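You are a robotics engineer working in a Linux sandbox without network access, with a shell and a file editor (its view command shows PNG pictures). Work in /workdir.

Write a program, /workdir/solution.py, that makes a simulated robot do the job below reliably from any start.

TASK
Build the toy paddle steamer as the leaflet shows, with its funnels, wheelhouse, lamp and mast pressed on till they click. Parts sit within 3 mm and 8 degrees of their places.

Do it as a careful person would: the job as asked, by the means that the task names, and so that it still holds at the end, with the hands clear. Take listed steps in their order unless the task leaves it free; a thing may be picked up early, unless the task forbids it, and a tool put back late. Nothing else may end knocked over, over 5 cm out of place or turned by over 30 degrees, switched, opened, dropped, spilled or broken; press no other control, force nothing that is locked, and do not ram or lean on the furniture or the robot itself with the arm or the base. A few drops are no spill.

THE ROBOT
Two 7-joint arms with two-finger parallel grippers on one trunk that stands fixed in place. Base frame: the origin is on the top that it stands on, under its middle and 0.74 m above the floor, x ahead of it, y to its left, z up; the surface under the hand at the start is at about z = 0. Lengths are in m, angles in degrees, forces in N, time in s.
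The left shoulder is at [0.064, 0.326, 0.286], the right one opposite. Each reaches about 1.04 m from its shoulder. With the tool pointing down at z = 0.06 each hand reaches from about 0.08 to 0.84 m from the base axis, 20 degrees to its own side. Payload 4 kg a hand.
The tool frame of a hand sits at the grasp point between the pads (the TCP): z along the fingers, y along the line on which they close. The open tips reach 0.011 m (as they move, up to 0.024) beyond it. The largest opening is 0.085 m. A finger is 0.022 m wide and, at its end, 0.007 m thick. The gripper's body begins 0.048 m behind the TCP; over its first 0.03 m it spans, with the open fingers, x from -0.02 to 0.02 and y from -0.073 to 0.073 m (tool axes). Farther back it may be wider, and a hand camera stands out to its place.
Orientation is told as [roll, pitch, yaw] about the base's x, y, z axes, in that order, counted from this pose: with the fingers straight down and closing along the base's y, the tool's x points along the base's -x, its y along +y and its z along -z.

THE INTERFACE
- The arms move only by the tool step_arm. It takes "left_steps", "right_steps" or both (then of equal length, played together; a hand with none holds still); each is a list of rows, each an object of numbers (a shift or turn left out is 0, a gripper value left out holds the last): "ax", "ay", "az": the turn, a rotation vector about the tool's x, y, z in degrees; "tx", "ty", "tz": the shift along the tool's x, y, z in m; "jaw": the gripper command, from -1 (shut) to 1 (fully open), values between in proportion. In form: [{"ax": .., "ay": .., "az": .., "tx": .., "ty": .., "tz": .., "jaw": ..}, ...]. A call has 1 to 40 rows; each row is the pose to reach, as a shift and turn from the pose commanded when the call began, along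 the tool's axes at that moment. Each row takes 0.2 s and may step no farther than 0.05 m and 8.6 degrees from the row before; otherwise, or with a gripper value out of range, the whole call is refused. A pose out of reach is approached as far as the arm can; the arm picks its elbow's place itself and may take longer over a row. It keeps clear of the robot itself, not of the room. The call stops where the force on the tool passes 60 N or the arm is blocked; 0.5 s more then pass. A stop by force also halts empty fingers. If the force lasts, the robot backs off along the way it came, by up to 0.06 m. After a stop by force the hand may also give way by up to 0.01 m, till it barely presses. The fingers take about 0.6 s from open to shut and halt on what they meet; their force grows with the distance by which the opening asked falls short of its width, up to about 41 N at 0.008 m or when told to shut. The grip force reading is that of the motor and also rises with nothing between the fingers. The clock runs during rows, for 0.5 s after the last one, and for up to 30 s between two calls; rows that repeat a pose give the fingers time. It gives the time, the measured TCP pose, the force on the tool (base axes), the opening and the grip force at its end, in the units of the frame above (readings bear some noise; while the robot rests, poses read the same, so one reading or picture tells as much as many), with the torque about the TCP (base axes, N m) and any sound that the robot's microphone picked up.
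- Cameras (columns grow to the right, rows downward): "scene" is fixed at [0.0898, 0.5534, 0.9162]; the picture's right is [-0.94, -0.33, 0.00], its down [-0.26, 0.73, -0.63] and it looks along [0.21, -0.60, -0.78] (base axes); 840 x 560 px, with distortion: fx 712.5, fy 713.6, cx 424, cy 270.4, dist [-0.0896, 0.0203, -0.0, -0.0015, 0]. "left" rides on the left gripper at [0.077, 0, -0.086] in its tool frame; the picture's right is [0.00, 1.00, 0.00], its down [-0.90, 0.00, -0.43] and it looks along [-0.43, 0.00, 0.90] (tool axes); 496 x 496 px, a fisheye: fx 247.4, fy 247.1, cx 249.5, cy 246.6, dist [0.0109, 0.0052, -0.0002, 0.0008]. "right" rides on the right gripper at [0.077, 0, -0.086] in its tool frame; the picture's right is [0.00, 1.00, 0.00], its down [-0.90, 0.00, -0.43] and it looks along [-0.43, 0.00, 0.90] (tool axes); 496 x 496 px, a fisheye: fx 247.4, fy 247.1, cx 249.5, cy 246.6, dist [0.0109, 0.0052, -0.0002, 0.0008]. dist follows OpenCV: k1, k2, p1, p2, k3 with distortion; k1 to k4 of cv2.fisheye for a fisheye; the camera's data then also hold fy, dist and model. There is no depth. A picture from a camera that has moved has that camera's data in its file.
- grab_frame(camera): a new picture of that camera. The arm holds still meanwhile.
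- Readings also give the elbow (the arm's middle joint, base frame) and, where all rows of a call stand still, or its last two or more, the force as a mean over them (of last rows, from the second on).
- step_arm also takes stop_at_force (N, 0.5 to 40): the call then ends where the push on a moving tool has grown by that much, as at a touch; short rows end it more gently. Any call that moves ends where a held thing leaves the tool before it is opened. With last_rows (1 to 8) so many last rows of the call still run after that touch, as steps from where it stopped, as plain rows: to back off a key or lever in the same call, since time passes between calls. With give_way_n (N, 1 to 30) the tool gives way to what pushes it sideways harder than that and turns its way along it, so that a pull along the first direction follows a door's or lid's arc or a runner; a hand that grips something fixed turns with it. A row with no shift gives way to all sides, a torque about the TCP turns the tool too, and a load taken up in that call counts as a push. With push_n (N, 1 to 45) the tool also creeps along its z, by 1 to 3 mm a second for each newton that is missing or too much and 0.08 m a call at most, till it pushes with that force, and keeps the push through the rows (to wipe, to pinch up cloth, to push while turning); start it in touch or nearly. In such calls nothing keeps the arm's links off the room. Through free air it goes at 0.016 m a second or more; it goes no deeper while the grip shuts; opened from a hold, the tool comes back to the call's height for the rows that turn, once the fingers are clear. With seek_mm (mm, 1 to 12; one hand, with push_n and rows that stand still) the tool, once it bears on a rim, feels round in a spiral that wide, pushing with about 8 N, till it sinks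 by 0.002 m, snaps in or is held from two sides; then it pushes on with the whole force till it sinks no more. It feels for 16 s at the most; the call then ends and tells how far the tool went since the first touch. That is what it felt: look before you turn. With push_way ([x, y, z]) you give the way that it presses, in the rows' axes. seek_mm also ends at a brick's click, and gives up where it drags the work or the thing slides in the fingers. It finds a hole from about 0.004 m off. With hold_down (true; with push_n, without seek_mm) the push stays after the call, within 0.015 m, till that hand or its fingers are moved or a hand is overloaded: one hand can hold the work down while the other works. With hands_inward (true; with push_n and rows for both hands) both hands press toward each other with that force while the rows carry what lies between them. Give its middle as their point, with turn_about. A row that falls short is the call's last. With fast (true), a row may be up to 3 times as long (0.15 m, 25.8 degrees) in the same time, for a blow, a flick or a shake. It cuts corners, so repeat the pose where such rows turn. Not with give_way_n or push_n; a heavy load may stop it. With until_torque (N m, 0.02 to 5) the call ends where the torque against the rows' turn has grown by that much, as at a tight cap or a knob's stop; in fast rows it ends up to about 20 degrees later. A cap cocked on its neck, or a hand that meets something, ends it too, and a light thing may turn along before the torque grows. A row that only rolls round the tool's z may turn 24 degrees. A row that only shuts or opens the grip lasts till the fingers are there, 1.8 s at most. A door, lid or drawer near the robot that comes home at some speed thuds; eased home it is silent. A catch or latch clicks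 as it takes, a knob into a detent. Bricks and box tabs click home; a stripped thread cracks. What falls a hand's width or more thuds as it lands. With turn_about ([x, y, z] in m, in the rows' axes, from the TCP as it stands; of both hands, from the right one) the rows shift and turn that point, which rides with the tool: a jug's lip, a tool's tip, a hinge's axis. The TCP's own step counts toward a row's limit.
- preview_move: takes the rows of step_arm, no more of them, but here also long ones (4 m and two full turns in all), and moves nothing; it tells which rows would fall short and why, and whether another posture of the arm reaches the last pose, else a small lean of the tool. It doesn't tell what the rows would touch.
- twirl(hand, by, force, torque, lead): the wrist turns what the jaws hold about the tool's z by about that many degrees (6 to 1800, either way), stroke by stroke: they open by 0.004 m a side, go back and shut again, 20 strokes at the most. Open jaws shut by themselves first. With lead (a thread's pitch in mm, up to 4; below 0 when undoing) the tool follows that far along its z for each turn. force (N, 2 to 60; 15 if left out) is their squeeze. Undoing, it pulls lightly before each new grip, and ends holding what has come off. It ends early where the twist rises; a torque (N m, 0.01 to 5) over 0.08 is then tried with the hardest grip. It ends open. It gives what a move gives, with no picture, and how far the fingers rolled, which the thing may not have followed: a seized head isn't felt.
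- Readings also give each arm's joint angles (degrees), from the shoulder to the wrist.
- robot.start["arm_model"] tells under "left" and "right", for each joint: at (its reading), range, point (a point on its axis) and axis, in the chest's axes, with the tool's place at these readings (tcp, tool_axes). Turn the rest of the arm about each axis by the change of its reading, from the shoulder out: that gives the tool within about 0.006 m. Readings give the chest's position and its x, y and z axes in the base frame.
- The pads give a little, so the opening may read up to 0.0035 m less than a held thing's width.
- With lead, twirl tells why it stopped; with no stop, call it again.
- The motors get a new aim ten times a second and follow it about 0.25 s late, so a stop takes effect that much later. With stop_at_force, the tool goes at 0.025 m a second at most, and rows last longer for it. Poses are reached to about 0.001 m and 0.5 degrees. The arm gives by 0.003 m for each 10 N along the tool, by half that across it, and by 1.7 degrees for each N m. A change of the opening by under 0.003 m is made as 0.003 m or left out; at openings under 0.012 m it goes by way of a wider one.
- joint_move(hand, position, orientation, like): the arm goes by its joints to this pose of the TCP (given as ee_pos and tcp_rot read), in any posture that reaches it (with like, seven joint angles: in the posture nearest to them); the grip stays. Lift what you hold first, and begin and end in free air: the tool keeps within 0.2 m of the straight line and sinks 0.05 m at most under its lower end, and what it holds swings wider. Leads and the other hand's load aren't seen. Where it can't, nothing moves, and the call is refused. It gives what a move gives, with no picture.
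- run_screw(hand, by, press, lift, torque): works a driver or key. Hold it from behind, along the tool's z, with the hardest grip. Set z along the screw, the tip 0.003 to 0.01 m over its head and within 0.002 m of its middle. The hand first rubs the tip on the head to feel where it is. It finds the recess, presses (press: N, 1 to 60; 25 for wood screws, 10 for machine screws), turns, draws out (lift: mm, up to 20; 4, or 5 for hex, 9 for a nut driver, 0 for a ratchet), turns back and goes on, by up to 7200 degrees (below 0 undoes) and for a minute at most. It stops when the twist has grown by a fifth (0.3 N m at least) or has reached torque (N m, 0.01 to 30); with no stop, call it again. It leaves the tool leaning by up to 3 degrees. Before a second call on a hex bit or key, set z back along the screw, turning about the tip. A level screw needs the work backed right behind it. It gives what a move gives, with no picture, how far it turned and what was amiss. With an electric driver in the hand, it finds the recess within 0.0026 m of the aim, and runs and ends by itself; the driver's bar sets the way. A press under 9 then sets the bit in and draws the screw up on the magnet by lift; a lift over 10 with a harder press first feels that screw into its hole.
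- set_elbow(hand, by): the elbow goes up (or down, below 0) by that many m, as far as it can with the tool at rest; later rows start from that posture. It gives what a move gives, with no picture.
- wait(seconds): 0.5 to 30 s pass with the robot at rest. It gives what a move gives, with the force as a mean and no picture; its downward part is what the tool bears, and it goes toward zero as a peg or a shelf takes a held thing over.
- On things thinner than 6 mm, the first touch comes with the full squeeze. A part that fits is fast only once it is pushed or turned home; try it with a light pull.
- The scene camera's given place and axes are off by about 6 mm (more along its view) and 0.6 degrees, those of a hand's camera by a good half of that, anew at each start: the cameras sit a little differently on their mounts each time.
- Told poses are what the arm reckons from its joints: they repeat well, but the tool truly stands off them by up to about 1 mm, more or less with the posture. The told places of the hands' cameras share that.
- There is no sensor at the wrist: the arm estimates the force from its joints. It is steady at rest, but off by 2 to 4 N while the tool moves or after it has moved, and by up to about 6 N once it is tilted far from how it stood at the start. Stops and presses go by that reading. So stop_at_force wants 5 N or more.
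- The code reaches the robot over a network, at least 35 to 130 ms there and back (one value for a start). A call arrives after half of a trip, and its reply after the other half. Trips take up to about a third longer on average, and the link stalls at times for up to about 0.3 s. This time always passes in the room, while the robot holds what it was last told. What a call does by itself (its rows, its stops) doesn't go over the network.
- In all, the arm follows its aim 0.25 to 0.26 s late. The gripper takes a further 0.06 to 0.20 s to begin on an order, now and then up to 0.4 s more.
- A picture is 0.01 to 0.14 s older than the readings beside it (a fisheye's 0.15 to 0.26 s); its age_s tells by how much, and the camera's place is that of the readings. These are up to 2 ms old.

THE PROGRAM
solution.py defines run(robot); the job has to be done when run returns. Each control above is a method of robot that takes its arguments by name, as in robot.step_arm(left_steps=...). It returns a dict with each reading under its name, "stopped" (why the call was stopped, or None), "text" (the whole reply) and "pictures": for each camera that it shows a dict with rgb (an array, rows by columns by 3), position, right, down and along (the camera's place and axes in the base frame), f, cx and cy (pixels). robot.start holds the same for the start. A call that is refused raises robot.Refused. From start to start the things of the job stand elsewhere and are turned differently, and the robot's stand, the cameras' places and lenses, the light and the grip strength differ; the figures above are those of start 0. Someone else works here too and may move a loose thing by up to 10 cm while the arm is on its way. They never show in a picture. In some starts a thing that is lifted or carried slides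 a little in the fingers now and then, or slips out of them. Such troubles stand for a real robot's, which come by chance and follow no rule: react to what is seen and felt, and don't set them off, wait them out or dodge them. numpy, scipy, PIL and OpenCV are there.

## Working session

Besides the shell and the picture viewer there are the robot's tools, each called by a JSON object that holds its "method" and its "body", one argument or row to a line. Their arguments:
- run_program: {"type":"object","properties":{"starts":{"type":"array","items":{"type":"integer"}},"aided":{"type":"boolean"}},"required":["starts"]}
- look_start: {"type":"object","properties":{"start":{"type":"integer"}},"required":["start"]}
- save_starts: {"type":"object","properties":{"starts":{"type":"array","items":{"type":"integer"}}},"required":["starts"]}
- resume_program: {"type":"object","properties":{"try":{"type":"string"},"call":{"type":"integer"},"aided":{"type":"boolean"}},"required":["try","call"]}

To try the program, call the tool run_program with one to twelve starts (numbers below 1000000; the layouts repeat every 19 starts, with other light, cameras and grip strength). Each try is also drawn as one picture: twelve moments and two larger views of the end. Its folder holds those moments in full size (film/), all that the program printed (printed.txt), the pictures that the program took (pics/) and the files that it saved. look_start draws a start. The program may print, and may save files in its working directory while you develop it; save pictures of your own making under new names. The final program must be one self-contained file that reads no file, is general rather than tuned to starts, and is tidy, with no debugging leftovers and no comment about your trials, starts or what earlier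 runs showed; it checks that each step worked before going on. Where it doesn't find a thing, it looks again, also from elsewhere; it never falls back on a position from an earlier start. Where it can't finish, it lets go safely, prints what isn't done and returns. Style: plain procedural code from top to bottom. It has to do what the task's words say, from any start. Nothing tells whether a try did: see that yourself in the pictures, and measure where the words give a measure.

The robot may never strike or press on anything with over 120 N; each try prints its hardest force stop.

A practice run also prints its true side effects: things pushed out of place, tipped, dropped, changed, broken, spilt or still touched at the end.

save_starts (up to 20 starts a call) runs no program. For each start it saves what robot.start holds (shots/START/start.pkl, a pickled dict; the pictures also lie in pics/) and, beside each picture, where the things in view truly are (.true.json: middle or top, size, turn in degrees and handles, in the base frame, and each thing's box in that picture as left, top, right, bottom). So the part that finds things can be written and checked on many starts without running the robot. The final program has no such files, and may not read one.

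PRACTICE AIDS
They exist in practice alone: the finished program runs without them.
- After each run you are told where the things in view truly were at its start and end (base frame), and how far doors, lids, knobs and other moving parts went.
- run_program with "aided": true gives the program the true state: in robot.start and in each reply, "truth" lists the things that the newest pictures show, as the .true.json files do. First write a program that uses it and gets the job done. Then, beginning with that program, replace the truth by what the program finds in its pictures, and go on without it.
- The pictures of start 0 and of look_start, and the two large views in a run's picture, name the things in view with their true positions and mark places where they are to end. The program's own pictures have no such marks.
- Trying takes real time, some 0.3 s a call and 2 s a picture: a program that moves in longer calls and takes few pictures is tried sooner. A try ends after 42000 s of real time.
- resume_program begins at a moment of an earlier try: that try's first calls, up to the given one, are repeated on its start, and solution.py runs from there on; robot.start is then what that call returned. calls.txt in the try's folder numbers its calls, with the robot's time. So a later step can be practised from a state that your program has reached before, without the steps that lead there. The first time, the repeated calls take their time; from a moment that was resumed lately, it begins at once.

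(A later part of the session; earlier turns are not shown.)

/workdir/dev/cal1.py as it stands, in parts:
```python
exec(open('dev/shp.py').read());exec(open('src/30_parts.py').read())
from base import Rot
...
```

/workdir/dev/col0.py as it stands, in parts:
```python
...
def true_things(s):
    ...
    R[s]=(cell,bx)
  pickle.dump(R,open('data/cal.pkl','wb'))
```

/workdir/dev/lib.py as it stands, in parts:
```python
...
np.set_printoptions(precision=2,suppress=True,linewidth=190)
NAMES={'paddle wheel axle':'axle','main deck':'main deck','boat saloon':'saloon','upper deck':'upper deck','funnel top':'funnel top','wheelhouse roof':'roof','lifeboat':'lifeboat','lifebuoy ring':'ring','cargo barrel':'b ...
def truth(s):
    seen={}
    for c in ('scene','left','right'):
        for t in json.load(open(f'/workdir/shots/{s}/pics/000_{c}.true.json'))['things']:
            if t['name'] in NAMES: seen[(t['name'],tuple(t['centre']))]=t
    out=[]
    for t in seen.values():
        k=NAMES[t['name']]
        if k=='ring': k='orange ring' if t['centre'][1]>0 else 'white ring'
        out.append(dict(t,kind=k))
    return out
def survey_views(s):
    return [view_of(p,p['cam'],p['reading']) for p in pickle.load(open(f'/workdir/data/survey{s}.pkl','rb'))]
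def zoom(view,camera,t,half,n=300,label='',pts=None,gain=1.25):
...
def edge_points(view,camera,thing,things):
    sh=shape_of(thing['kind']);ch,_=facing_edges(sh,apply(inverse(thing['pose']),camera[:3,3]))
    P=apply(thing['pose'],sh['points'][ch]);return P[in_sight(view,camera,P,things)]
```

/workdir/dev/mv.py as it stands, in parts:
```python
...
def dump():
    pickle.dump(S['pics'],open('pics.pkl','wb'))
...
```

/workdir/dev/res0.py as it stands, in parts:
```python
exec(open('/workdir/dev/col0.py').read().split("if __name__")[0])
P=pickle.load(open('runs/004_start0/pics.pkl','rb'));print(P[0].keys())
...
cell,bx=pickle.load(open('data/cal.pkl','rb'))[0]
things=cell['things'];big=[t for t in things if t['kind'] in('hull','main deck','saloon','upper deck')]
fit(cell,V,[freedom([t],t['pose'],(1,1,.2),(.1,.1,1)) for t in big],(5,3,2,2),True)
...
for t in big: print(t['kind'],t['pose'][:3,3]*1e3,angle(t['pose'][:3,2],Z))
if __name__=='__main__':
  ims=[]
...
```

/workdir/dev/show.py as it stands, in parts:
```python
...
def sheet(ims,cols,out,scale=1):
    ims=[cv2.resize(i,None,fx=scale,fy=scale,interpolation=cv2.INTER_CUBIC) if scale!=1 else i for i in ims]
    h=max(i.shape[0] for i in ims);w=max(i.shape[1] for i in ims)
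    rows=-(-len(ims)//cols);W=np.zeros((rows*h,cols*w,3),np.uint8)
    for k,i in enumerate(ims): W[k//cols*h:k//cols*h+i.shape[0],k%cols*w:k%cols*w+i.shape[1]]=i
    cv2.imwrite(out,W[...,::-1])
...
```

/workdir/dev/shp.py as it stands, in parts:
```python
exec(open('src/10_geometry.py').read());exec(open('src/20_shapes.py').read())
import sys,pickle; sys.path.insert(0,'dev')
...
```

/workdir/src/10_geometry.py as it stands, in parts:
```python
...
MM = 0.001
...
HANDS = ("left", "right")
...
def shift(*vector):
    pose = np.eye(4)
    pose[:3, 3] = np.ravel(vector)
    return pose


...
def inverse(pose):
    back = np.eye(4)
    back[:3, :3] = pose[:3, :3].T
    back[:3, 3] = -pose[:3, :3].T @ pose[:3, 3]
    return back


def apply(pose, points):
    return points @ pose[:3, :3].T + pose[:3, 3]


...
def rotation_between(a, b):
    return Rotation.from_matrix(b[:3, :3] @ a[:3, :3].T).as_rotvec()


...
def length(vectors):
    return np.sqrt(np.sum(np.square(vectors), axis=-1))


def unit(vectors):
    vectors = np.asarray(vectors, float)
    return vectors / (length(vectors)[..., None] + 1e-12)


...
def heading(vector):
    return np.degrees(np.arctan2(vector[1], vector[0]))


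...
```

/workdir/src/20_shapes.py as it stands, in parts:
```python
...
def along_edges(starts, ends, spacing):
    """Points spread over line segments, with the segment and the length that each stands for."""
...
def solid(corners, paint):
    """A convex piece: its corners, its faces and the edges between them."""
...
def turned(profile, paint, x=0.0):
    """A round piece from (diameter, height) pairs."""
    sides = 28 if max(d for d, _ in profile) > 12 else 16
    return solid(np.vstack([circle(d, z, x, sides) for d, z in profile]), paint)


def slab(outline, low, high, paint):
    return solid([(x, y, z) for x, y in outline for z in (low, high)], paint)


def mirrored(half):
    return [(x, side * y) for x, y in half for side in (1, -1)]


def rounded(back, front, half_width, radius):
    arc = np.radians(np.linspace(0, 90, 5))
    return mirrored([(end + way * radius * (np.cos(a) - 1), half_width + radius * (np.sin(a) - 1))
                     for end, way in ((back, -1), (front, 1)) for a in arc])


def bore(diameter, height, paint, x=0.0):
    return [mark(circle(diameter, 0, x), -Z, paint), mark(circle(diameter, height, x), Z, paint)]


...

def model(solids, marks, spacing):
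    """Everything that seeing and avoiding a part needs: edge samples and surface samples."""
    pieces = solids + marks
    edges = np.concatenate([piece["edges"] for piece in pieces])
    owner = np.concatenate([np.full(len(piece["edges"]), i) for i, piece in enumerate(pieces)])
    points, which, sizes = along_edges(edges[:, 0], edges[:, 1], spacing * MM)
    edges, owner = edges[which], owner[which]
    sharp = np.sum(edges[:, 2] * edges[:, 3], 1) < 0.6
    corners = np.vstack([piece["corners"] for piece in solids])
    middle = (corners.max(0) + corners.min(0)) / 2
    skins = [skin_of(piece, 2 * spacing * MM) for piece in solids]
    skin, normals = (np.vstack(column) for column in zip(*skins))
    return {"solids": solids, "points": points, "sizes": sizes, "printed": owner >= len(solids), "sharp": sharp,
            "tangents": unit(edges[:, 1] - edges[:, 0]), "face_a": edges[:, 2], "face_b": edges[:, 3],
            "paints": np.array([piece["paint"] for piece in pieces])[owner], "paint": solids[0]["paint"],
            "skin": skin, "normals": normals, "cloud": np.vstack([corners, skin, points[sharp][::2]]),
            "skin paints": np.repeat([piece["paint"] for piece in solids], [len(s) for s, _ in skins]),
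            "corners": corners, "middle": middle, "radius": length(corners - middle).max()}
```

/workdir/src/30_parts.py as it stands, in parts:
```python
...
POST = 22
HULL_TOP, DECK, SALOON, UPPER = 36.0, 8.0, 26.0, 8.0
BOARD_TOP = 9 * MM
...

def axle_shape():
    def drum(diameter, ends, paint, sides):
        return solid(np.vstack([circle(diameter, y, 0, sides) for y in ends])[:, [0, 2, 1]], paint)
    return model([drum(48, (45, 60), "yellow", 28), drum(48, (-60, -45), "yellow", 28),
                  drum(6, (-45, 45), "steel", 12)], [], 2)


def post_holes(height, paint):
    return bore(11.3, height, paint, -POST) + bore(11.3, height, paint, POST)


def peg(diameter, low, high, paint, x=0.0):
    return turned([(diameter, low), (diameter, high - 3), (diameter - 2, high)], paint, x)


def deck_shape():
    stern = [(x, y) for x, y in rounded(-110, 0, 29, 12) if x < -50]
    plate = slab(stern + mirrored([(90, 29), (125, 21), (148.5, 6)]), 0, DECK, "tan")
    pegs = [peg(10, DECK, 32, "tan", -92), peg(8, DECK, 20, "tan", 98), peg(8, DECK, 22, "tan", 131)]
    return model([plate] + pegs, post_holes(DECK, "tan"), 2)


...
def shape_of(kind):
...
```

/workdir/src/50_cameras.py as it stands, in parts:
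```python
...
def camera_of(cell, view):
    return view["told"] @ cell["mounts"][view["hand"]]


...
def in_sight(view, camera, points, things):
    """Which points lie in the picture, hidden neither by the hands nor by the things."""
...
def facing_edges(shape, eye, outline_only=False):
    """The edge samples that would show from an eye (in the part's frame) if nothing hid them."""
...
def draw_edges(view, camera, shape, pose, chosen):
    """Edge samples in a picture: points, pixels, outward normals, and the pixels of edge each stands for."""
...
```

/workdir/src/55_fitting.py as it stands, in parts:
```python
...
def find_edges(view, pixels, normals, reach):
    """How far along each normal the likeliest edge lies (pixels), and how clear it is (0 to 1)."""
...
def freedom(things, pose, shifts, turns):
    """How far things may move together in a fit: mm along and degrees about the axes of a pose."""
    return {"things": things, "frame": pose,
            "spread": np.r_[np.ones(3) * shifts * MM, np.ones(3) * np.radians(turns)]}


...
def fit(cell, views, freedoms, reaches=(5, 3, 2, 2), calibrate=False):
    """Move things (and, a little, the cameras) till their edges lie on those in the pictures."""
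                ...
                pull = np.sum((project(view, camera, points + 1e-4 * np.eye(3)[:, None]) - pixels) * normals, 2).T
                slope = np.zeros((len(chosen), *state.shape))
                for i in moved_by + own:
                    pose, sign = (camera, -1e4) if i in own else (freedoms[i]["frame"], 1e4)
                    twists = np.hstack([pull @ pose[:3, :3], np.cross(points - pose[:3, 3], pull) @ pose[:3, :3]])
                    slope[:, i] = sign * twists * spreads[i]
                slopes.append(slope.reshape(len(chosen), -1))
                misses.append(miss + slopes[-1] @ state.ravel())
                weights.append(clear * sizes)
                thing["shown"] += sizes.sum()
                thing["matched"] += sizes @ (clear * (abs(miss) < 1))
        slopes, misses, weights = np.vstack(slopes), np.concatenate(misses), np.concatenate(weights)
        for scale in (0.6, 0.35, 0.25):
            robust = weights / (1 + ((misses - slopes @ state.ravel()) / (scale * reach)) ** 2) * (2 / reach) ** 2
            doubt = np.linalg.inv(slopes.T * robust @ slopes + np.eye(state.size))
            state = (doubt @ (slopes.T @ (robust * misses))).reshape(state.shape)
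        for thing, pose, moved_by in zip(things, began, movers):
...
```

View /workdir/pics/a.png

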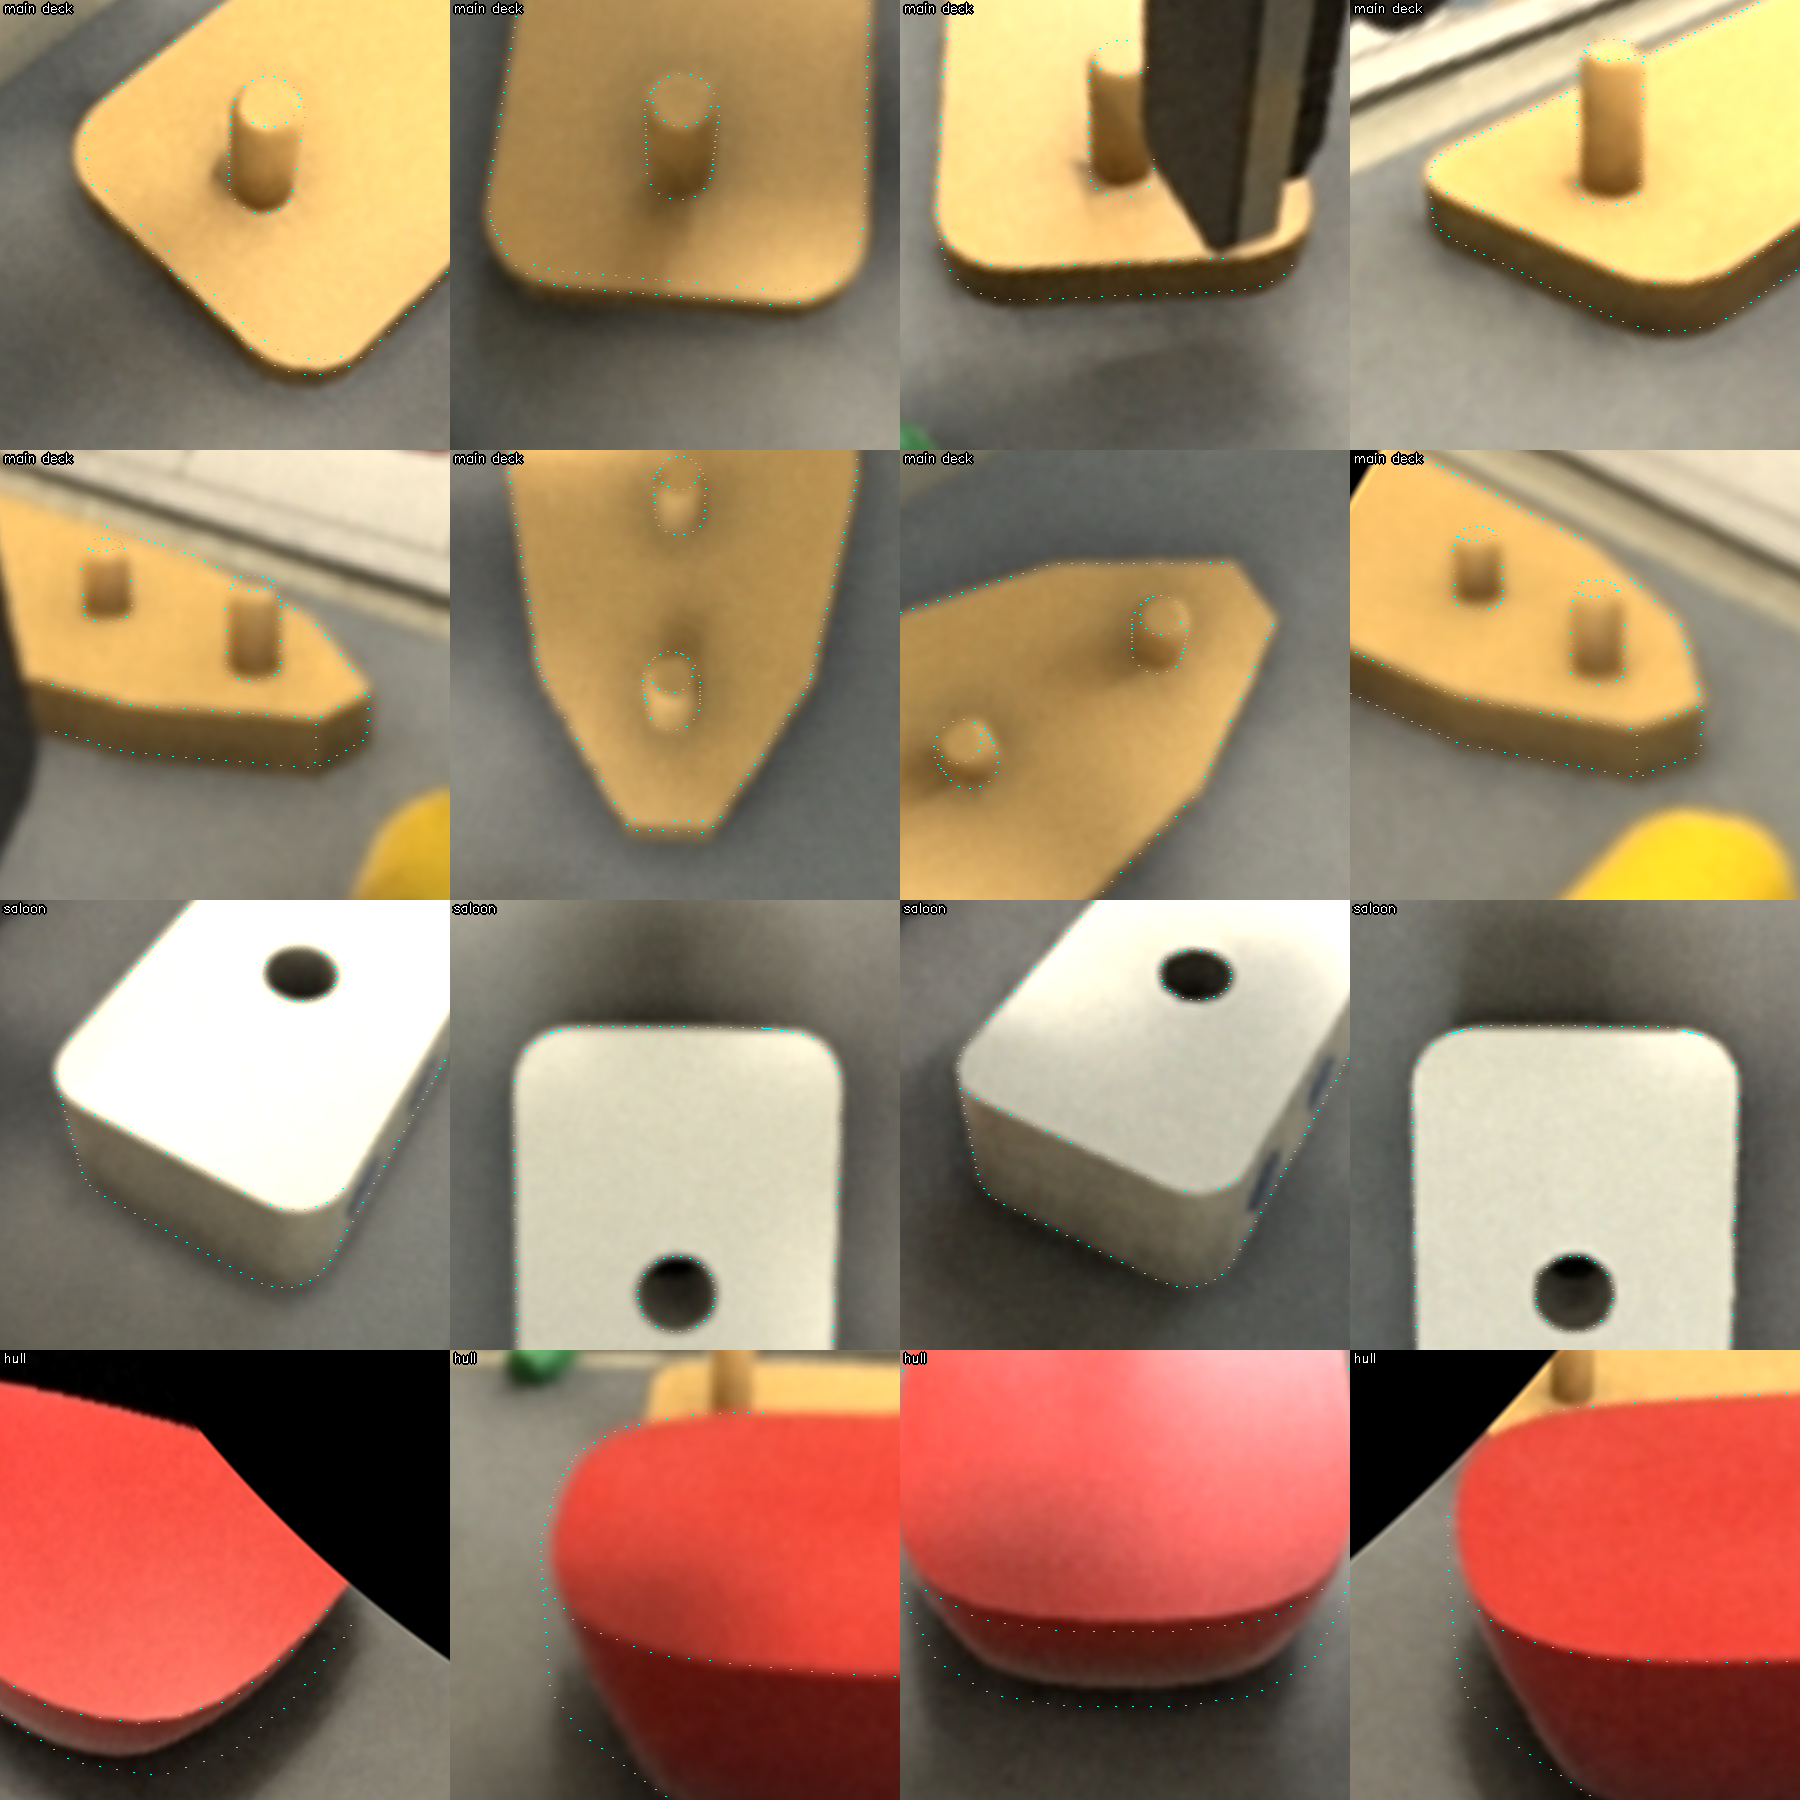

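```bash
cd /workdir; sed -i 's/weights.append(clear \* sizes)$/weights.append(clear * sizes \/ (1 + clear @ sizes \/ 150))/' src/55_fitting.py
cat > dev/res1.py <<'E'
exec(open('/workdir/dev/res0.py').read().split("things=cell")[0])
things,bx=true_things(0);cell['things']=things
good=[t for t in things if t['kind'] in('saloon','upper deck','roof','lifeboat','funnel','orange ring','white ring','funnel top','wheelhouse')]
fit(cell,V,[freedom([t],shift(t['pose'][:3,3]),(1,1,.02),(.002,.002,1)) for t in good],(5,3,2,2,1.5),True)
print(*[np.r_[m[:3,3]*1e3,np.degrees(rotation_between(np.eye(4),m))] for m in cell['mounts'].values()]);
for t in good: print(t['kind'],apply(t['pose'],shape_of(t['kind'])['middle'])*1e3)
H=[t for t in things if t['kind']=='hull'][0];D=[t for t in things if t['kind']=='main deck'][0]
if __name__=='__main__':
  for i,v in enumerate(V): print(i,v['hand'],apply(inverse(H['pose']),v['camera'][:3,3])*1e3,len(edge_points(v,v['camera'],H,things)))
E
OMP_NUM_THREADS=1 python3 dev/res1.py
```

```text
dict_keys(['position', 'right', 'down', 'along', 'f', 'cx', 'cy', 'fy', 'dist', 'model', 'age_s', 'rgb', 'tag', 'cam', 'tool', 'width', 'truth'])
[ 0.89 -3.2  -3.56 -0.2   0.11  0.02] [-3.45 -4.48  2.2   0.22  0.11  0.15]
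saloon [250.66 -20.52  22.03]
upper deck [ 230.74 -328.2    18.02]
funnel top [466.46 362.98   6.  ]
funnel top [ 383.61 -248.3    15.01]
roof [220.07 288.54  13.99]
lifeboat [ 269.49 -144.74   15.98]
orange ring [284.83 102.42  13.97]
white ring [ 328.49 -200.25   13.98]
funnel [410.83 179.01  20.99]
funnel [ 415.95 -200.48   21.01]
wheelhouse [435.7  237.64  24.03]
0 right [  18.24 -167.99  148.87] 211
1 right [ -1.94 -87.45 218.61] 494
2 right [ -46.9  -109.96  148.36] 382
3 right [-91.99  -3.46 218.63] 450
4 right [ 11.02 -43.24 148.76] 234
5 right [ -8.37  87.13 218.5 ] 527
6 right [  76.9  -102.05  148.86] 365
7 right [ 82.15   2.85 218.42] 457
8 right [ 137.54 -101.83  125.03] 418
9 right [   9.46 -108.75  184.51] 431
10 right [ 120.07 -145.59  145.95] 597
11 right [ 118.35 -141.44  123.35] 478
12 right [ -92.   -141.41  124.04] 438
13 right [ 98.19  59.18 152.32] 164
14 right [177.75 102.63 146.15] 213
15 right [-62.11  53.62 170.88] 243
16 right [-152.82   96.35  154.24] 193
17 right [319.69 -61.7  229.2 ] 94
18 right [ 268.41 -152.65  216.27] 51
19 right [377.9  -95.28 224.94] 106
20 right [ 326.73 -142.13  199.03] 216
21 right [424.14 -38.52  89.6 ] 35
22 right [285.32  51.74  90.63] 0
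23 right [377.19 -72.68  90.47] 0
24 right [393.7   43.81 135.59] 0
25 right [297.51 -24.22 117.03] 0
26 right [444.89 117.93  91.4 ] 363
27 right [246.64 -26.33  90.56] 135
28 left [  14.37 -168.55  154.76] 172
29 left [-221.55 -164.78  192.37] 341
30 left [ -48.72 -104.94  154.85] 409
31 left [-301.88  -83.52  193.14] 70
32 left [ 15.3  -40.97 154.9 ] 252
33 left [-220.83   -3.4   192.89] 154
34 left [  78.65 -105.7   155.04] 376
35 left [-140.07  -84.45  193.33] 108
36 left [-112.41 -150.45  135.56] 447
37 left [-199.79    0.37  150.39] 432
38 left [-243.08  -24.39  114.57] 42
39 left [-355.7    80.93  106.45] 38
40 left [-307.01  172.39  105.43] 0
41 left [-217.25  109.51  139.79] 147
42 left [-142.4    56.57  139.47] 88
43 left [-391.08  -97.89  204.75] 81
44 left [-452.06   62.6    89.19] 0
45 right [142.44 -54.11 317.42] 176
46 right [142.42 -54.09 317.41] 176
47 right [142.43 -54.09 317.42] 176
48 left [-25.66 -24.65 328.71] 420
49 right [142.42 -54.09 317.42] 176
50 left [-25.65 -24.62 328.74] 420
```

```bash
cd /workdir; cat > dev/res2.py <<'E'
__name__='x'
exec(open('/workdir/dev/res1.py').read())
V=V[:45]
_shape=shape_of;OVER={}
def shape_of(k): return OVER.get(k) or _shape(k)
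def shapefit(build,par,free,thing,views,reaches=(6,4,3,2,2,1.5),loose=((2,2,.01),(.001,.001,1)),others=()):
    par=dict(par);k=thing['kind']
    for reach in reaches:
        m=OVER[k]=build(par)
        fit(cell,views,[freedom([thing],thing['pose'],*loose)]+[freedom([t],t['pose'],.01,.001) for t in others],(min(reach,3),))
        ms=[build({**par,f:par[f]+.2}) for f in free];A=[np.eye(len(free))*.7];b=[np.zeros(len(free))];E=[]
        for v in views:
            cam=v['camera'];eye=apply(inverse(thing['pose']),cam[:3,3]);ch,_=facing_edges(m,eye)
            ch=ch[in_sight(v,cam,apply(thing['pose'],m['points'][ch]),cell['things'])]
            if len(ch)<8: continue
            W,uv,n,sz=draw_edges(v,cam,m,thing['pose'],ch);r,cf=find_edges(v,uv,n,reach);J=np.zeros((len(W),len(free)))
            for a,m2 in enumerate(ms):
                W2,uv2,n2,_=draw_edges(v,cam,m2,thing['pose'],facing_edges(m2,eye)[0])
                d,l=cKDTree(np.c_[W2*1e3,3*n2]).query(np.c_[W*1e3,3*n]);J[:,a]=np.clip(np.sum((uv2[l]-uv)*n2[l],1)/.2,-4,4)*(d<1.6)
            w=np.sqrt(cf*sz/3/(1+(r/(reach*.25))**2));A.append(J*w[:,None]);b.append(r*w);E.append(abs(r[cf>.5]))
        x=np.linalg.lstsq(np.vstack(A),np.concatenate(b),rcond=None)[0]
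        for a,f in enumerate(free): par[f]+=float(np.clip(x[a],-3,3))
        print({f:round(par[f],1) for f in free},thing['pose'][:3,3]*1e3,round(heading(thing['pose'][:3,0]),2),np.percentile(np.concatenate(E),[50,80]))
    OVER[k]=build(par);return par
def shots(t,at,half=.035,n=4,views=None,size=450):
    c=apply(t['pose'],np.array(at)*MM)
    ok=[v for v in views or V if in_sight(v,v['camera'],c[None],[x for x in cell['things'] if x is not t])[0]]
    ok.sort(key=lambda v:length(v['camera'][:3,3]-c)*(.7+unit(v['camera'][:3,3]-c)[2]))
    return [zoom(v,v['camera'],c,half,size,t['kind'],[edge_points(v,v['camera'],t,cell['things'])],1.5) for v in ok[:n]]
E
cat > dev/res3.py <<'E'
exec(open('/workdir/dev/res2.py').read())
XS=[-100,-80,-50,0,40,70,95,120,140]
def hull(p):
    line=[(p['s0'],8),(p['s1'],19.7),(p['s2'],29)]+[(x,p['w%d'%x]) for x in XS if x]+[(-p['g'],p['w0']),(p['g'],p['w0']),(p['b1'],9.6),(p['b0'],2)]
    L=[(p['top'],100,100,100),(p['z1'],p['a1'],p['f1'],p['y1']),(0,p['a0'],p['f0'],p['y0'])]
    solids=[solid([(x if abs(x)<10 else x*(a if x<0 else f)/100,y*w/100,z) for x,y in mirrored([q for q in line if q[0]*side>0]) for z,a,f,w in L],'red') for side in(-1,1)]
    solids.append(solid([(x,y*w/100,z) for x,y in mirrored([(-p['g']-.5,p['w0']+.1),(p['g']+.5,p['w0']+.1)]) for z,w in((0,p['y0']),(p['z1'],p['y1']),(p['gz'],np.interp(p['gz'],[p['z1'],p['top']],[p['y1'],100])))],'red'))
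    solids+=[turned([(p['pd'],p['top']),(p['pd'],p['pt']-3),(p['pe'],p['pt'])],'red',x) for x in(-22,22)]
    return model(solids,[],2.5)
p=dict(s0=-118,s1=-116,s2=-110,g=4.8,b1=154,b0=160,top=38,z1=12,a1=92,f1=92,y1=92,a0=82,f0=85,y0=75,gz=29,pd=10,pt=100,pe=8)
p.update({'w%d'%x:float(np.interp(x,*np.array(HULL_LINE).T))-.3 for x in XS})
p=shapefit(hull,p,list(p),H,V,others=good[:2])
def deck(p):
    stern=[(x,y) for x,y in rounded(p['s'],0,p['w'],p['r']) if x<-50]
    plate=slab(stern+mirrored([(p['x1'],p['w']),(p['x2'],p['y2']),(p['x3'],p['y3'])]),0,p['t'],'tan')
    return model([plate]+[turned([(p['d%d'%i],p['t']),(p['d%d'%i],p['h%d'%i]-3),(p['d%d'%i]-p['c'],p['h%d'%i])],'tan',p['p%d'%i]) for i in range(3)],bore(p['hole'],p['t'],'tan',-22)+bore(p['hole'],p['t'],'tan',22),2)
q=dict(s=-110,w=29,r=12,x1=90,x2=125,y2=21,x3=148.5,y3=6,t=8,d0=10,d1=8,d2=8,h0=32,h1=20,h2=22,p0=-92,p1=98,p2=131,c=2,hole=11.3)
q=shapefit(deck,q,list(q),D,V,(3,2,2,1.5),others=good[:2]+[H])
sheet(shots(H,(-100,0,20),.045)+shots(H,(130,0,20),.045)+shots(H,(0,0,55),.06)+shots(D,(120,0,10)),4,'pics/a.png')
E
OMP_NUM_THREADS=1 python3 dev/res3.py
```

```text
dict_keys(['position', 'right', 'down', 'along', 'f', 'cx', 'cy', 'fy', 'dist', 'model', 'age_s', 'rgb', 'tag', 'cam', 'tool', 'width', 'truth'])
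[ 0.89 -3.2  -3.56 -0.2   0.11  0.02] [-3.45 -4.48  2.2   0.22  0.11  0.15]
saloon [250.66 -20.52  22.03]
upper deck [ 230.74 -328.2    18.02]
funnel top [466.46 362.98   6.  ]
funnel top [ 383.61 -248.3    15.01]
roof [220.07 288.54  13.99]
lifeboat [ 269.49 -144.74   15.98]
orange ring [284.83 102.42  13.97]
white ring [ 328.49 -200.25   13.98]
funnel [410.83 179.01  20.99]
funnel [ 415.95 -200.48   21.01]
wheelhouse [435.7  237.64  24.03]
{'s0': -117.0, 's1': -115.3, 's2': -108.6, 'g': 4.9, 'b1': 154.2, 'b0': 160.5, 'top': 40.1, 'z1': 9.4, 'a1': 91.4, 'f1': 92.1, 'y1': 92.5, 'a0': 83.8, 'f0': 85.9, 'y0': 76.3, 'gz': 29.3, 'pd': 9.7, 'pt': 100.1, 'pe': 8.0, 'w-100': 33.9, 'w-80': 36.9, 'w-50': 37.5, 'w0': 37.9, 'w40': 37.5, 'w70': 36.5, 'w95': 34.1, 'w120': 28.0, 'w140': 19.3} [355.41  -5.45   9.01] -90.09 [1.5 3. ]
{'s0': -117.1, 's1': -115.2, 's2': -108.6, 'g': 4.9, 'b1': 154.1, 'b0': 160.3, 'top': 40.5, 'z1': 8.7, 'a1': 91.1, 'f1': 92.5, 'y1': 92.8, 'a0': 84.2, 'f0': 86.1, 'y0': 76.3, 'gz': 29.1, 'pd': 9.6, 'pt': 100.1, 'pe': 7.9, 'w-100': 33.7, 'w-80': 36.8, 'w-50': 37.3, 'w0': 37.8, 'w40': 37.5, 'w70': 36.5, 'w95': 34.3, 'w120': 28.2, 'w140': 19.3} [355.75  -5.63   9.01] -90.09 [0.5  1.25]
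{'s0': -117.1, 's1': -115.1, 's2': -108.6, 'g': 4.8, 'b1': 154.1, 'b0': 160.2, 'top': 40.6, 'z1': 8.6, 'a1': 91.0, 'f1': 92.6, 'y1': 93.1, 'a0': 84.1, 'f0': 86.0, 'y0': 76.1, 'gz': 29.1, 'pd': 9.6, 'pt': 100.1, 'pe': 7.9, 'w-100': 33.7, 'w-80': 36.8, 'w-50': 37.2, 'w0': 37.7, 'w40': 37.4, 'w70': 36.5, 'w95': 34.3, 'w120': 28.2, 'w140': 19.2} [355.71  -5.65   9.01] -90.05 [0.5 1. ]
{'s0': -117.1, 's1': -115.1, 's2': -108.7, 'g': 4.8, 'b1': 154.1, 'b0': 160.2, 'top': 40.7, 'z1': 8.6, 'a1': 91.0, 'f1': 92.7, 'y1': 93.3, 'a0': 84.1, 'f0': 86.0, 'y0': 75.9, 'gz': 29.0, 'pd': 9.6, 'pt': 100.1, 'pe': 7.8, 'w-100': 33.8, 'w-80': 36.7, 'w-50': 37.2, 'w0': 37.7, 'w40': 37.4, 'w70': 36.5, 'w95': 34.4, 'w120': 28.2, 'w140': 19.2} [355.66  -5.6    9.  ] -90.03 [0.5  0.75]
{'s0': -117.1, 's1': -115.0, 's2': -108.8, 'g': 4.8, 'b1': 154.0, 'b0': 160.2, 'top': 40.7, 'z1': 8.6, 'a1': 91.0, 'f1': 92.7, 'y1': 93.4, 'a0': 84.1, 'f0': 86.0, 'y0': 75.8, 'gz': 29.0, 'pd': 9.6, 'pt': 100.2, 'pe': 7.8, 'w-100': 33.8, 'w-80': 36.7, 'w-50': 37.1, 'w0': 37.6, 'w40': 37.3, 'w70': 36.5, 'w95': 34.4, 'w120': 28.2, 'w140': 19.2} [355.64  -5.59   8.99] -90.02 [0.5  0.75]
{'s0': -117.1, 's1': -115.0, 's2': -108.8, 'g': 4.7, 'b1': 154.1, 'b0': 160.2, 'top': 40.7, 'z1': 8.6, 'a1': 91.0, 'f1': 92.8, 'y1': 93.4, 'a0': 84.1, 'f0': 86.0, 'y0': 75.7, 'gz': 29.0, 'pd': 9.6, 'pt': 100.2, 'pe': 7.8, 'w-100': 33.8, 'w-80': 36.7, 'w-50': 37.1, 'w0': 37.6, 'w40': 37.3, 'w70': 36.5, 'w95': 34.4, 'w120': 28.3, 'w140': 19.1} [355.63  -5.58   8.98] -90.02 [0.25 0.75]
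{'s': -110.3, 'w': 29.0, 'r': 12.0, 'x1': 90.0, 'x2': 125.4, 'y2': 20.9, 'x3': 148.9, 'y3': 5.9, 't': 9.0, 'd0': 9.8, 'd1': 7.7, 'd2': 7.8, 'h0': 32.1, 'h1': 19.9, 'h2': 22.2, 'p0': -91.6, 'p1': 98.2, 'p2': 131.2, 'c': 1.7, 'hole': 11.0} [456.51  -6.06   9.01] -90.06 [0.75 1.5 ]
{'s': -110.5, 'w': 28.9, 'r': 11.8, 'x1': 89.9, 'x2': 125.5, 'y2': 20.9, 'x3': 149.1, 'y3': 5.8, 't': 9.3, 'd0': 9.7, 'd1': 7.7, 'd2': 7.7, 'h0': 32.2, 'h1': 20.0, 'h2': 22.2, 'p0': -91.4, 'p1': 98.3, 'p2': 131.3, 'c': 1.6, 'hole': 10.9} [456.47  -6.     9.02] -90.05 [0.5 1. ]
{'s': -110.7, 'w': 28.9, 'r': 11.8, 'x1': 89.9, 'x2': 125.6, 'y2': 20.9, 'x3': 149.3, 'y3': 5.8, 't': 9.6, 'd0': 9.7, 'd1': 7.7, 'd2': 7.7, 'h0': 32.3, 'h1': 20.1, 'h2': 22.3, 'p0': -91.3, 'p1': 98.4, 'p2': 131.4, 'c': 1.6, 'hole': 10.9} [456.33  -5.92   9.03] -90.04 [0.5  0.75]
{'s': -110.7, 'w': 28.9, 'r': 11.8, 'x1': 89.9, 'x2': 125.7, 'y2': 20.9, 'x3': 149.4, 'y3': 5.9, 't': 9.7, 'd0': 9.6, 'd1': 7.7, 'd2': 7.7, 'h0': 32.4, 'h1': 20.1, 'h2': 22.3, 'p0': -91.2, 'p1': 98.4, 'p2': 131.5, 'c': 1.6, 'hole': 10.9} [456.21  -5.87   9.05] -90.03 [0.5  0.75]
```

View /workdir/pics/a.png

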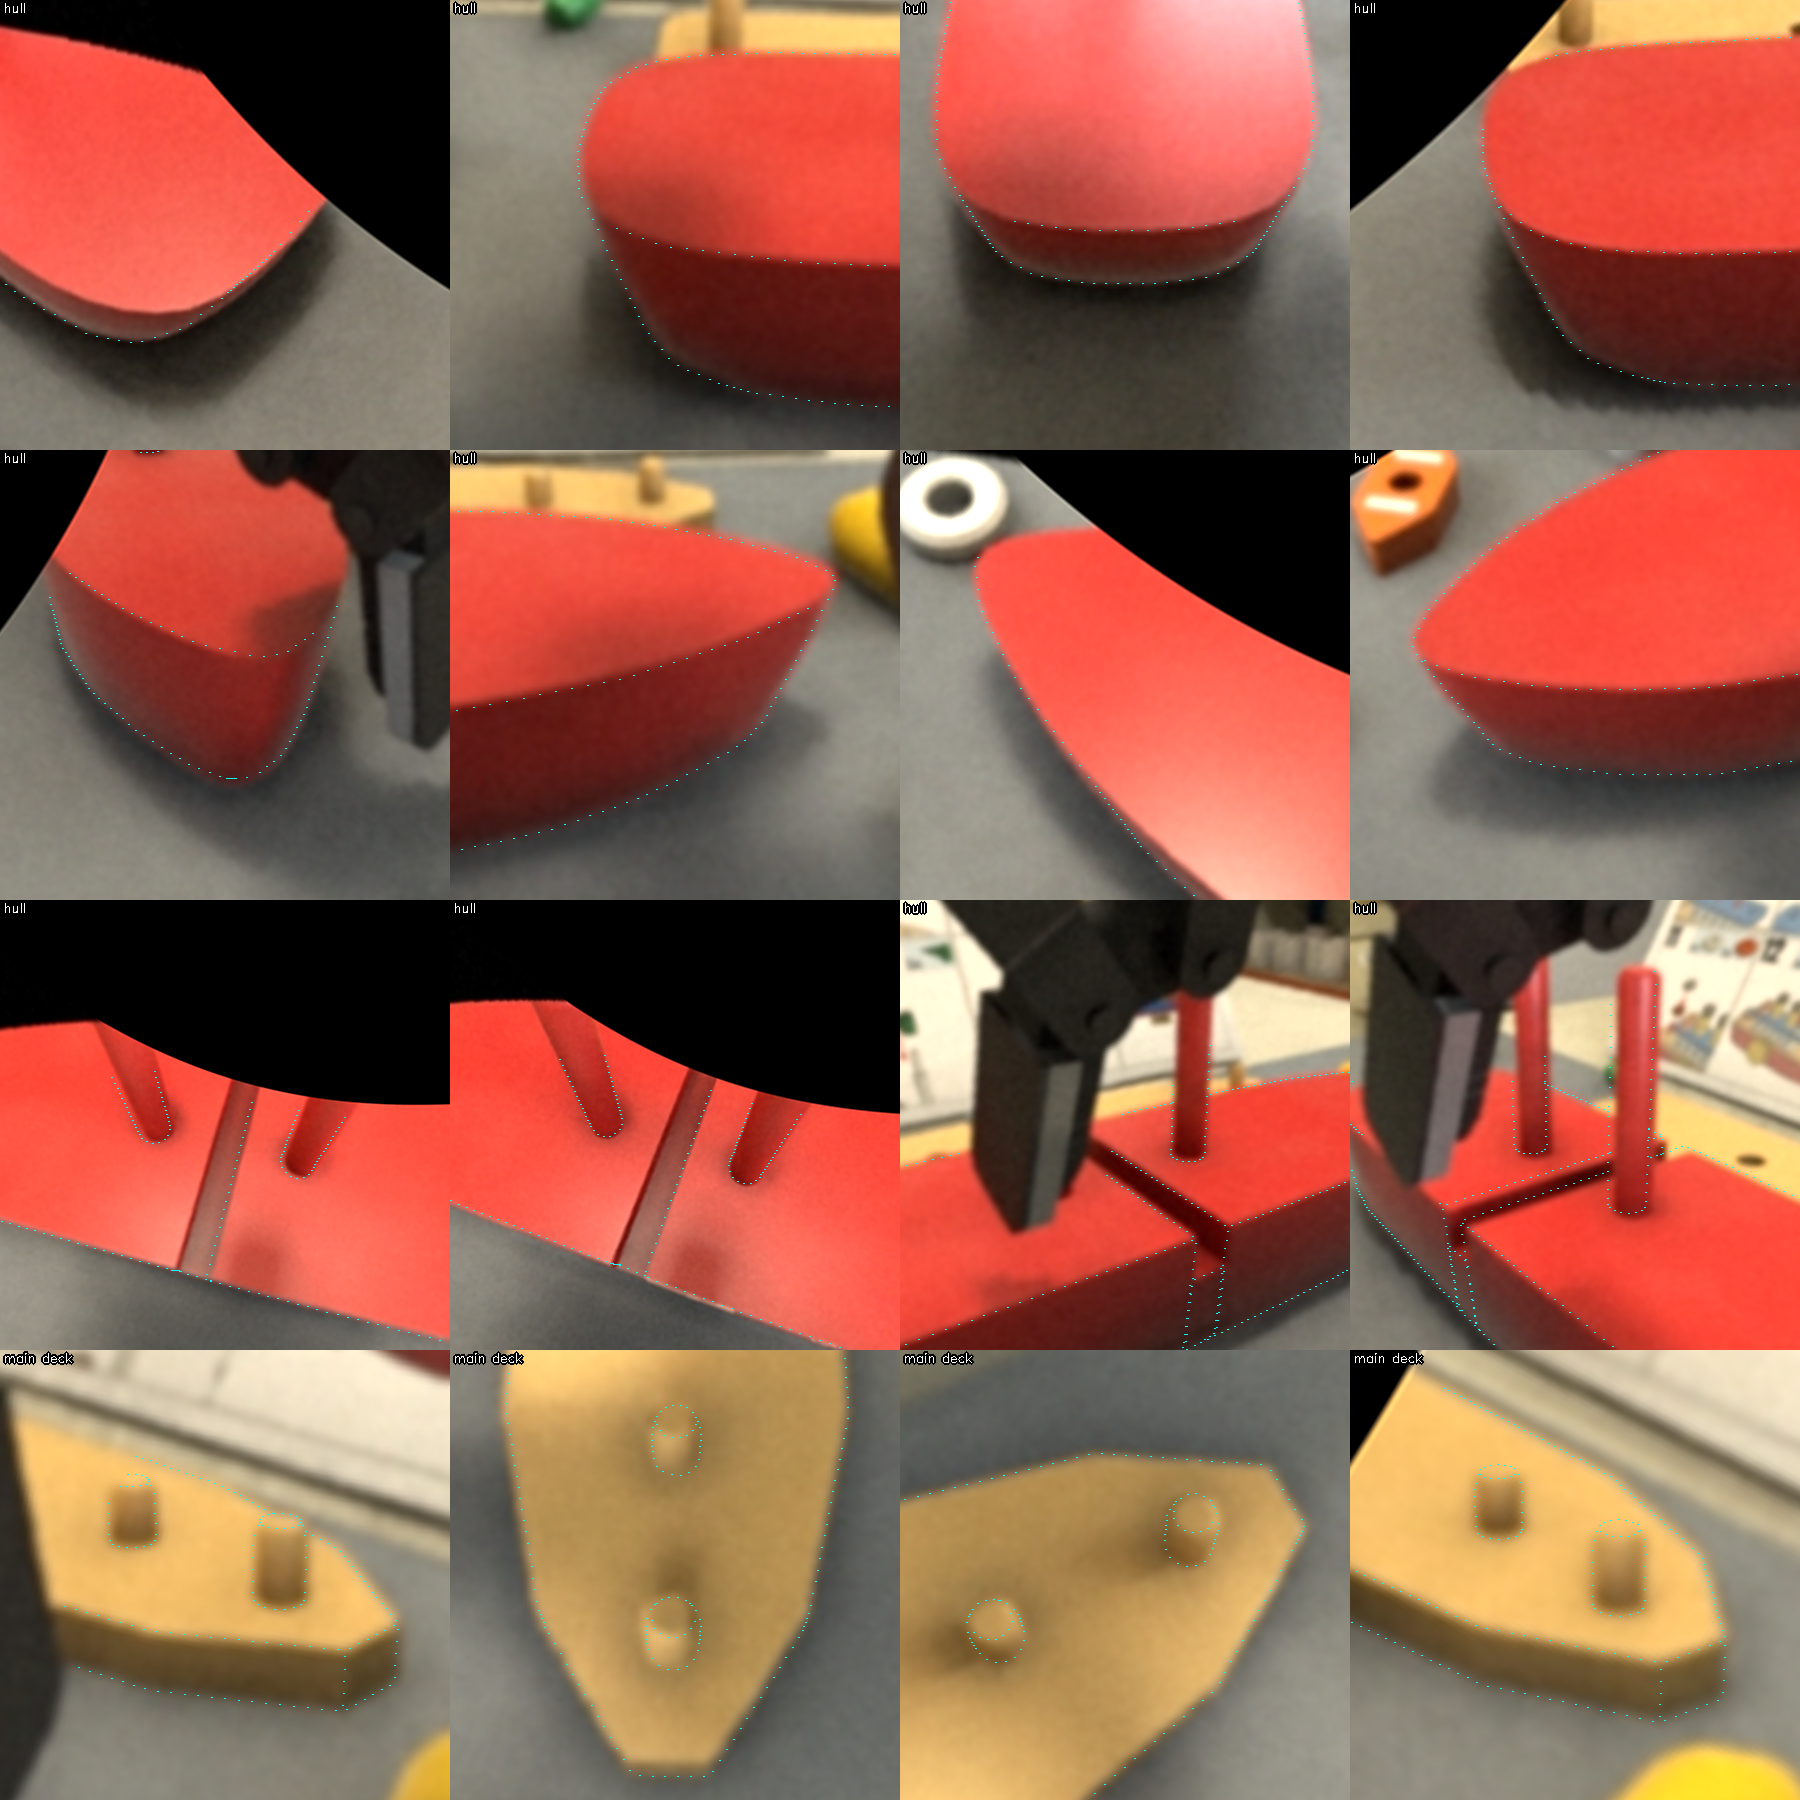

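```bash
cd /workdir; python3 - <<'E'
s=open('src/30_parts.py').read()
a=s.index('HULL_TOP, DECK');b=s.index('def axle_shape')
s=s[:a]+'''HULL_TOP, DECK, SALOON, UPPER = 40.3, 10.0, 26.0, 8.0
BOARD_TOP = 9 * MM
HULL_LINE = [(-117.1, 8), (-115, 19.7), (-108.8, 29), (-100, 33.8), (-80, 36.7), (-50, 37.2), (-4.8, 37.6),
             (4.8, 37.6), (40, 37.3), (70, 36.5), (95, 34.4), (120, 28.3), (140, 19.1), (154.1, 9.6), (160.2, 2)]


def hull_shape():
    layers = ((HULL_TOP, 1, 1), (8.6, 0.92, 0.934), (0, 0.85, 0.76))
    solids = [solid([(x if abs(x) < 10 else x * long, y * wide, z) for z, long, wide in layers
                     for x, y in mirrored(HULL_LINE) if x * side > 0], "red") for side in (-1, 1)]
    solids.append(slab(mirrored([(-5, 36), (5, 36)]), 8, 31, "red"))
    solids += [peg(9.7, HULL_TOP, 100, "red", x) for x in (-POST, POST)]
    return model(solids, [], 2.5, edges_from=HULL_TOP - 1)


'''+s[b:]
s=s.replace('''rounded(-110, 0, 29, 12) if x < -50]
    plate = slab(stern + mirrored([(90, 29), (125, 21), (148.5, 6)]), 0, DECK, "tan")
    pegs = [peg(10, DECK, 32, "tan", -92), peg(8, DECK, 20, "tan", 98), peg(8, DECK, 22, "tan", 131)]''','''rounded(-110.3, 0, 29, 12) if x < -50]
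    plate = slab(stern + mirrored([(90, 29), (125.4, 21), (149, 6)]), 0, DECK, "tan")
    pegs = [peg(9.7, DECK, 32, "tan", -92), peg(7.8, DECK, 20, "tan", 98), peg(7.8, DECK, 22, "tan", 131)]''')
s=s.replace('bore(11.3,','bore(11.1,')
open('src/30_parts.py','w').write(s)
s=open('src/20_shapes.py').read()
s=s.replace('def model(solids, marks, spacing):','def model(solids, marks, spacing, edges_from=-np.inf):')
s=s.replace('''    points, which, sizes = along_edges(edges[:, 0], edges[:, 1], spacing * MM)
''','''    samples = along_edges(edges[:, 0], edges[:, 1], spacing * MM)
    points, which, sizes = (column[samples[0][:, 2] > edges_from * MM] for column in samples)
''')
open('src/20_shapes.py','w').write(s)
E
cat > dev/pad0.py <<'E'
exec(open('/workdir/dev/col0.py').read().split("if __name__")[0])
_shape=shape_of;OVER={}
def shape_of(k): return OVER.get(k) or _shape(k)
def pads(y=42.65,tip=11,hx=11):
    return model([solid([(x,s*yy,z) for x,z in ((-hx,tip-37),(hx,tip-37),(-hx,tip-2),(hx,tip-2),(2-hx,tip),(hx-2,tip)) for yy in (y,y+7)],'black') for s in(1,-1)],[],1.2)
OVER['pads']=pads()
R={};ims=[];O=[]
for s in range(19):
    things,bx=true_things(s);V=survey_views(s)
    cell=dict(things=things,mounts={h:np.eye(4) for h in HANDS})
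    big=[t for t in things if t['kind'] in('hull','main deck','saloon')]
    P0=[t['pose'] for t in big]
    fit(cell,V,[freedom([t],t['pose'],(3,3,.02),(.002,.002,1)) for t in big],(12,8,5,3),True)
    fit(cell,V,[freedom([t],shift(t['pose'][:3,3]),(3,3,.02),(.002,.002,1)) for t in things],(3,2,2),True)
    o=[]
    for h in HANDS:
        q=[]
        for v in V:
            if v['hand']!=h: continue
            T=v['hands'][h][0];t=dict(kind='pads',pose=T);v2=dict(v,hands={})
            fit(dict(cell,things=[]),[v2],[freedom([t],T,3,.01)],(5,3,2,2))
            q.append((inverse(T)@camera_of(cell,v)@inverse(v2['camera'])@t['pose'])[:3,3]*1e3)
            if s==5 and len(ims)<8 and len(q)>2: ims.append(zoom(v2,v2['camera'],apply(T,np.array([0,.045*(-1)**len(q),-.005])),.03,450,'',[edge_points(v2,v2['camera'],t,[t])],3))
        o.append(np.r_[np.median(q,0),np.std(q,0),cell['mounts'][h][:3,3]*1e3,np.degrees(rotation_between(np.eye(4),cell['mounts'][h]))])
    O.append(o)
    print(s,o[0][:6],o[1][:6],*[((t['pose']-p)[:2,3]*1e3).round(1) for t,p in zip(big,P0)])
    R[s]=(cell,bx)
print(np.mean(O,0));print(np.std(O,0))
pickle.dump(R,open('data/cal.pkl','wb'));sheet(ims,4,'pics/a.png')
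E
OMP_NUM_THREADS=1 python3 dev/pad0.py
```

```text
0 [-0.69  0.39 -1.06  0.2   0.17  0.29] [-0.48  0.44 -1.07  0.24  0.27  0.29] [0.5 0.2] [ 0.2 -0.4] [ 0.4 -0.4]
1 [-0.39  0.55 -1.32  0.37  0.33  0.2 ] [-0.56  0.16 -0.91  0.41  0.2   0.21] [0.6 1. ] [0.1 0.1] [0.3 0.2]
2 [-0.77  0.8  -0.71  0.35  0.27  0.23] [-0.51  0.06 -0.68  0.63  0.28  0.13] [-0.8  0.9] [-0.7 -0. ] [-0.6  0.1]
3 [-0.52  0.54 -0.93  0.29  0.23  0.13] [-0.62  0.   -0.98  0.19  0.16  0.23] [0.5 0.5] [ 0.1 -0.3] [ 0.3 -0.2]
4 [-0.42  0.53 -1.08  0.16  0.07  0.23] [-0.83  0.02 -1.36  0.34  0.32  0.33] [-0.1  0.5] [-0.4 -0.4] [-0.2 -0.3]
5 [-0.17  0.27 -0.59  0.12  0.04  0.3 ] [-0.73  0.44 -0.77  0.25  0.28  0.19] [0.  0.8] [0.1 0. ] [0.1 0. ]
6 [-0.57  0.28 -1.32  0.19  0.37  0.17] [-0.19  0.47 -0.59  0.16  0.6   0.3 ] [-0.  1.] [-0.1  0.1] [-0.1  0.2]
7 [-0.47  0.54 -1.56  0.52  0.15  0.17] [-0.44  0.14 -0.99  0.4   0.24  0.15] [0.1 1. ] [-0.3  0.2] [-0.1  0.3]
8 [-0.35  0.32 -1.68  0.26  0.14  0.22] [-0.41  0.3  -1.06  0.16  0.19  0.11] [-0.1  0.4] [-0.2 -0.4] [-0.1 -0.4]
9 [-0.77  0.41 -0.87  0.21  0.43  0.12] [-0.57 -0.03 -0.85  0.16  0.22  0.16] [-0.7  0.5] [-0.7 -0.3] [-0.7 -0.2]
10 [-0.25  0.23 -0.79  0.2   0.25  0.17] [-0.57  0.45 -1.    0.2   0.23  0.08] [0.2 0.8] [0.2 0. ] [0.2 0. ]
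11 [-0.19  0.49 -0.54  0.23  0.25  0.12] [-0.47  0.18 -0.63  0.34  0.34  0.2 ] [-0.2  1. ] [-0.7 -0.2] [-0.6 -0. ]
12 [-0.33  0.49 -0.71  0.17  0.29  0.2 ] [-0.47  0.04 -0.81  0.29  0.35  0.08] [-0.3  0.8] [-0.5 -0.1] [-0.3  0. ]
13 [-0.43  0.45 -1.48  0.44  0.19  0.5 ] [-0.58  0.38 -1.01  0.09  0.26  0.29] [0.1 1.2] [-0.1  0.3] [-0.   0.3]
14 [-0.15  0.43 -1.42  0.13  0.2   0.11] [-0.65  0.35 -1.07  0.35  0.27  0.22] [0.1 0.8] [-0.2  0.2] [-0.1  0.1]
15 [-0.17  0.21 -2.75  0.44  0.17  0.5 ] [-0.23  0.47 -0.87  0.23  0.33  0.11] [-0.6  1.3] [-0.9  0. ] [-0.7  0.3]
16 [-0.55  0.33 -1.15  0.12  0.17  0.17] [-0.5   0.58 -0.68  0.44  0.56  0.26] [-0.4  1.2] [-0.4  0.1] [-0.3  0.4]
17 [-0.5   0.44 -0.92  0.18  0.13  0.32] [-0.66  0.32 -0.63  0.3   0.27  0.4 ] [0.5 0.7] [ 0.5 -0.2] [ 0.4 -0.1]
18 [-0.76  0.72 -1.15  0.3   0.3   0.12] [-0.48  0.13 -0.88  0.18  0.15  0.44] [-0.6  0.6] [-0.8 -0.3] [-0.6 -0.2]
[[-0.44  0.44 -1.16  0.26  0.22  0.23  0.72  0.47 -1.1   0.03  0.03 -0.01]
 [-0.52  0.26 -0.89  0.28  0.29  0.22 -0.18 -1.41  0.24 -0.01  0.12  0.11]]
[[0.2  0.15 0.49 0.11 0.1  0.11 2.65 2.08 3.94 0.25 0.19 0.26]
 [0.15 0.19 0.19 0.13 0.11 0.1  1.74 1.56 4.13 0.26 0.19 0.19]]
```

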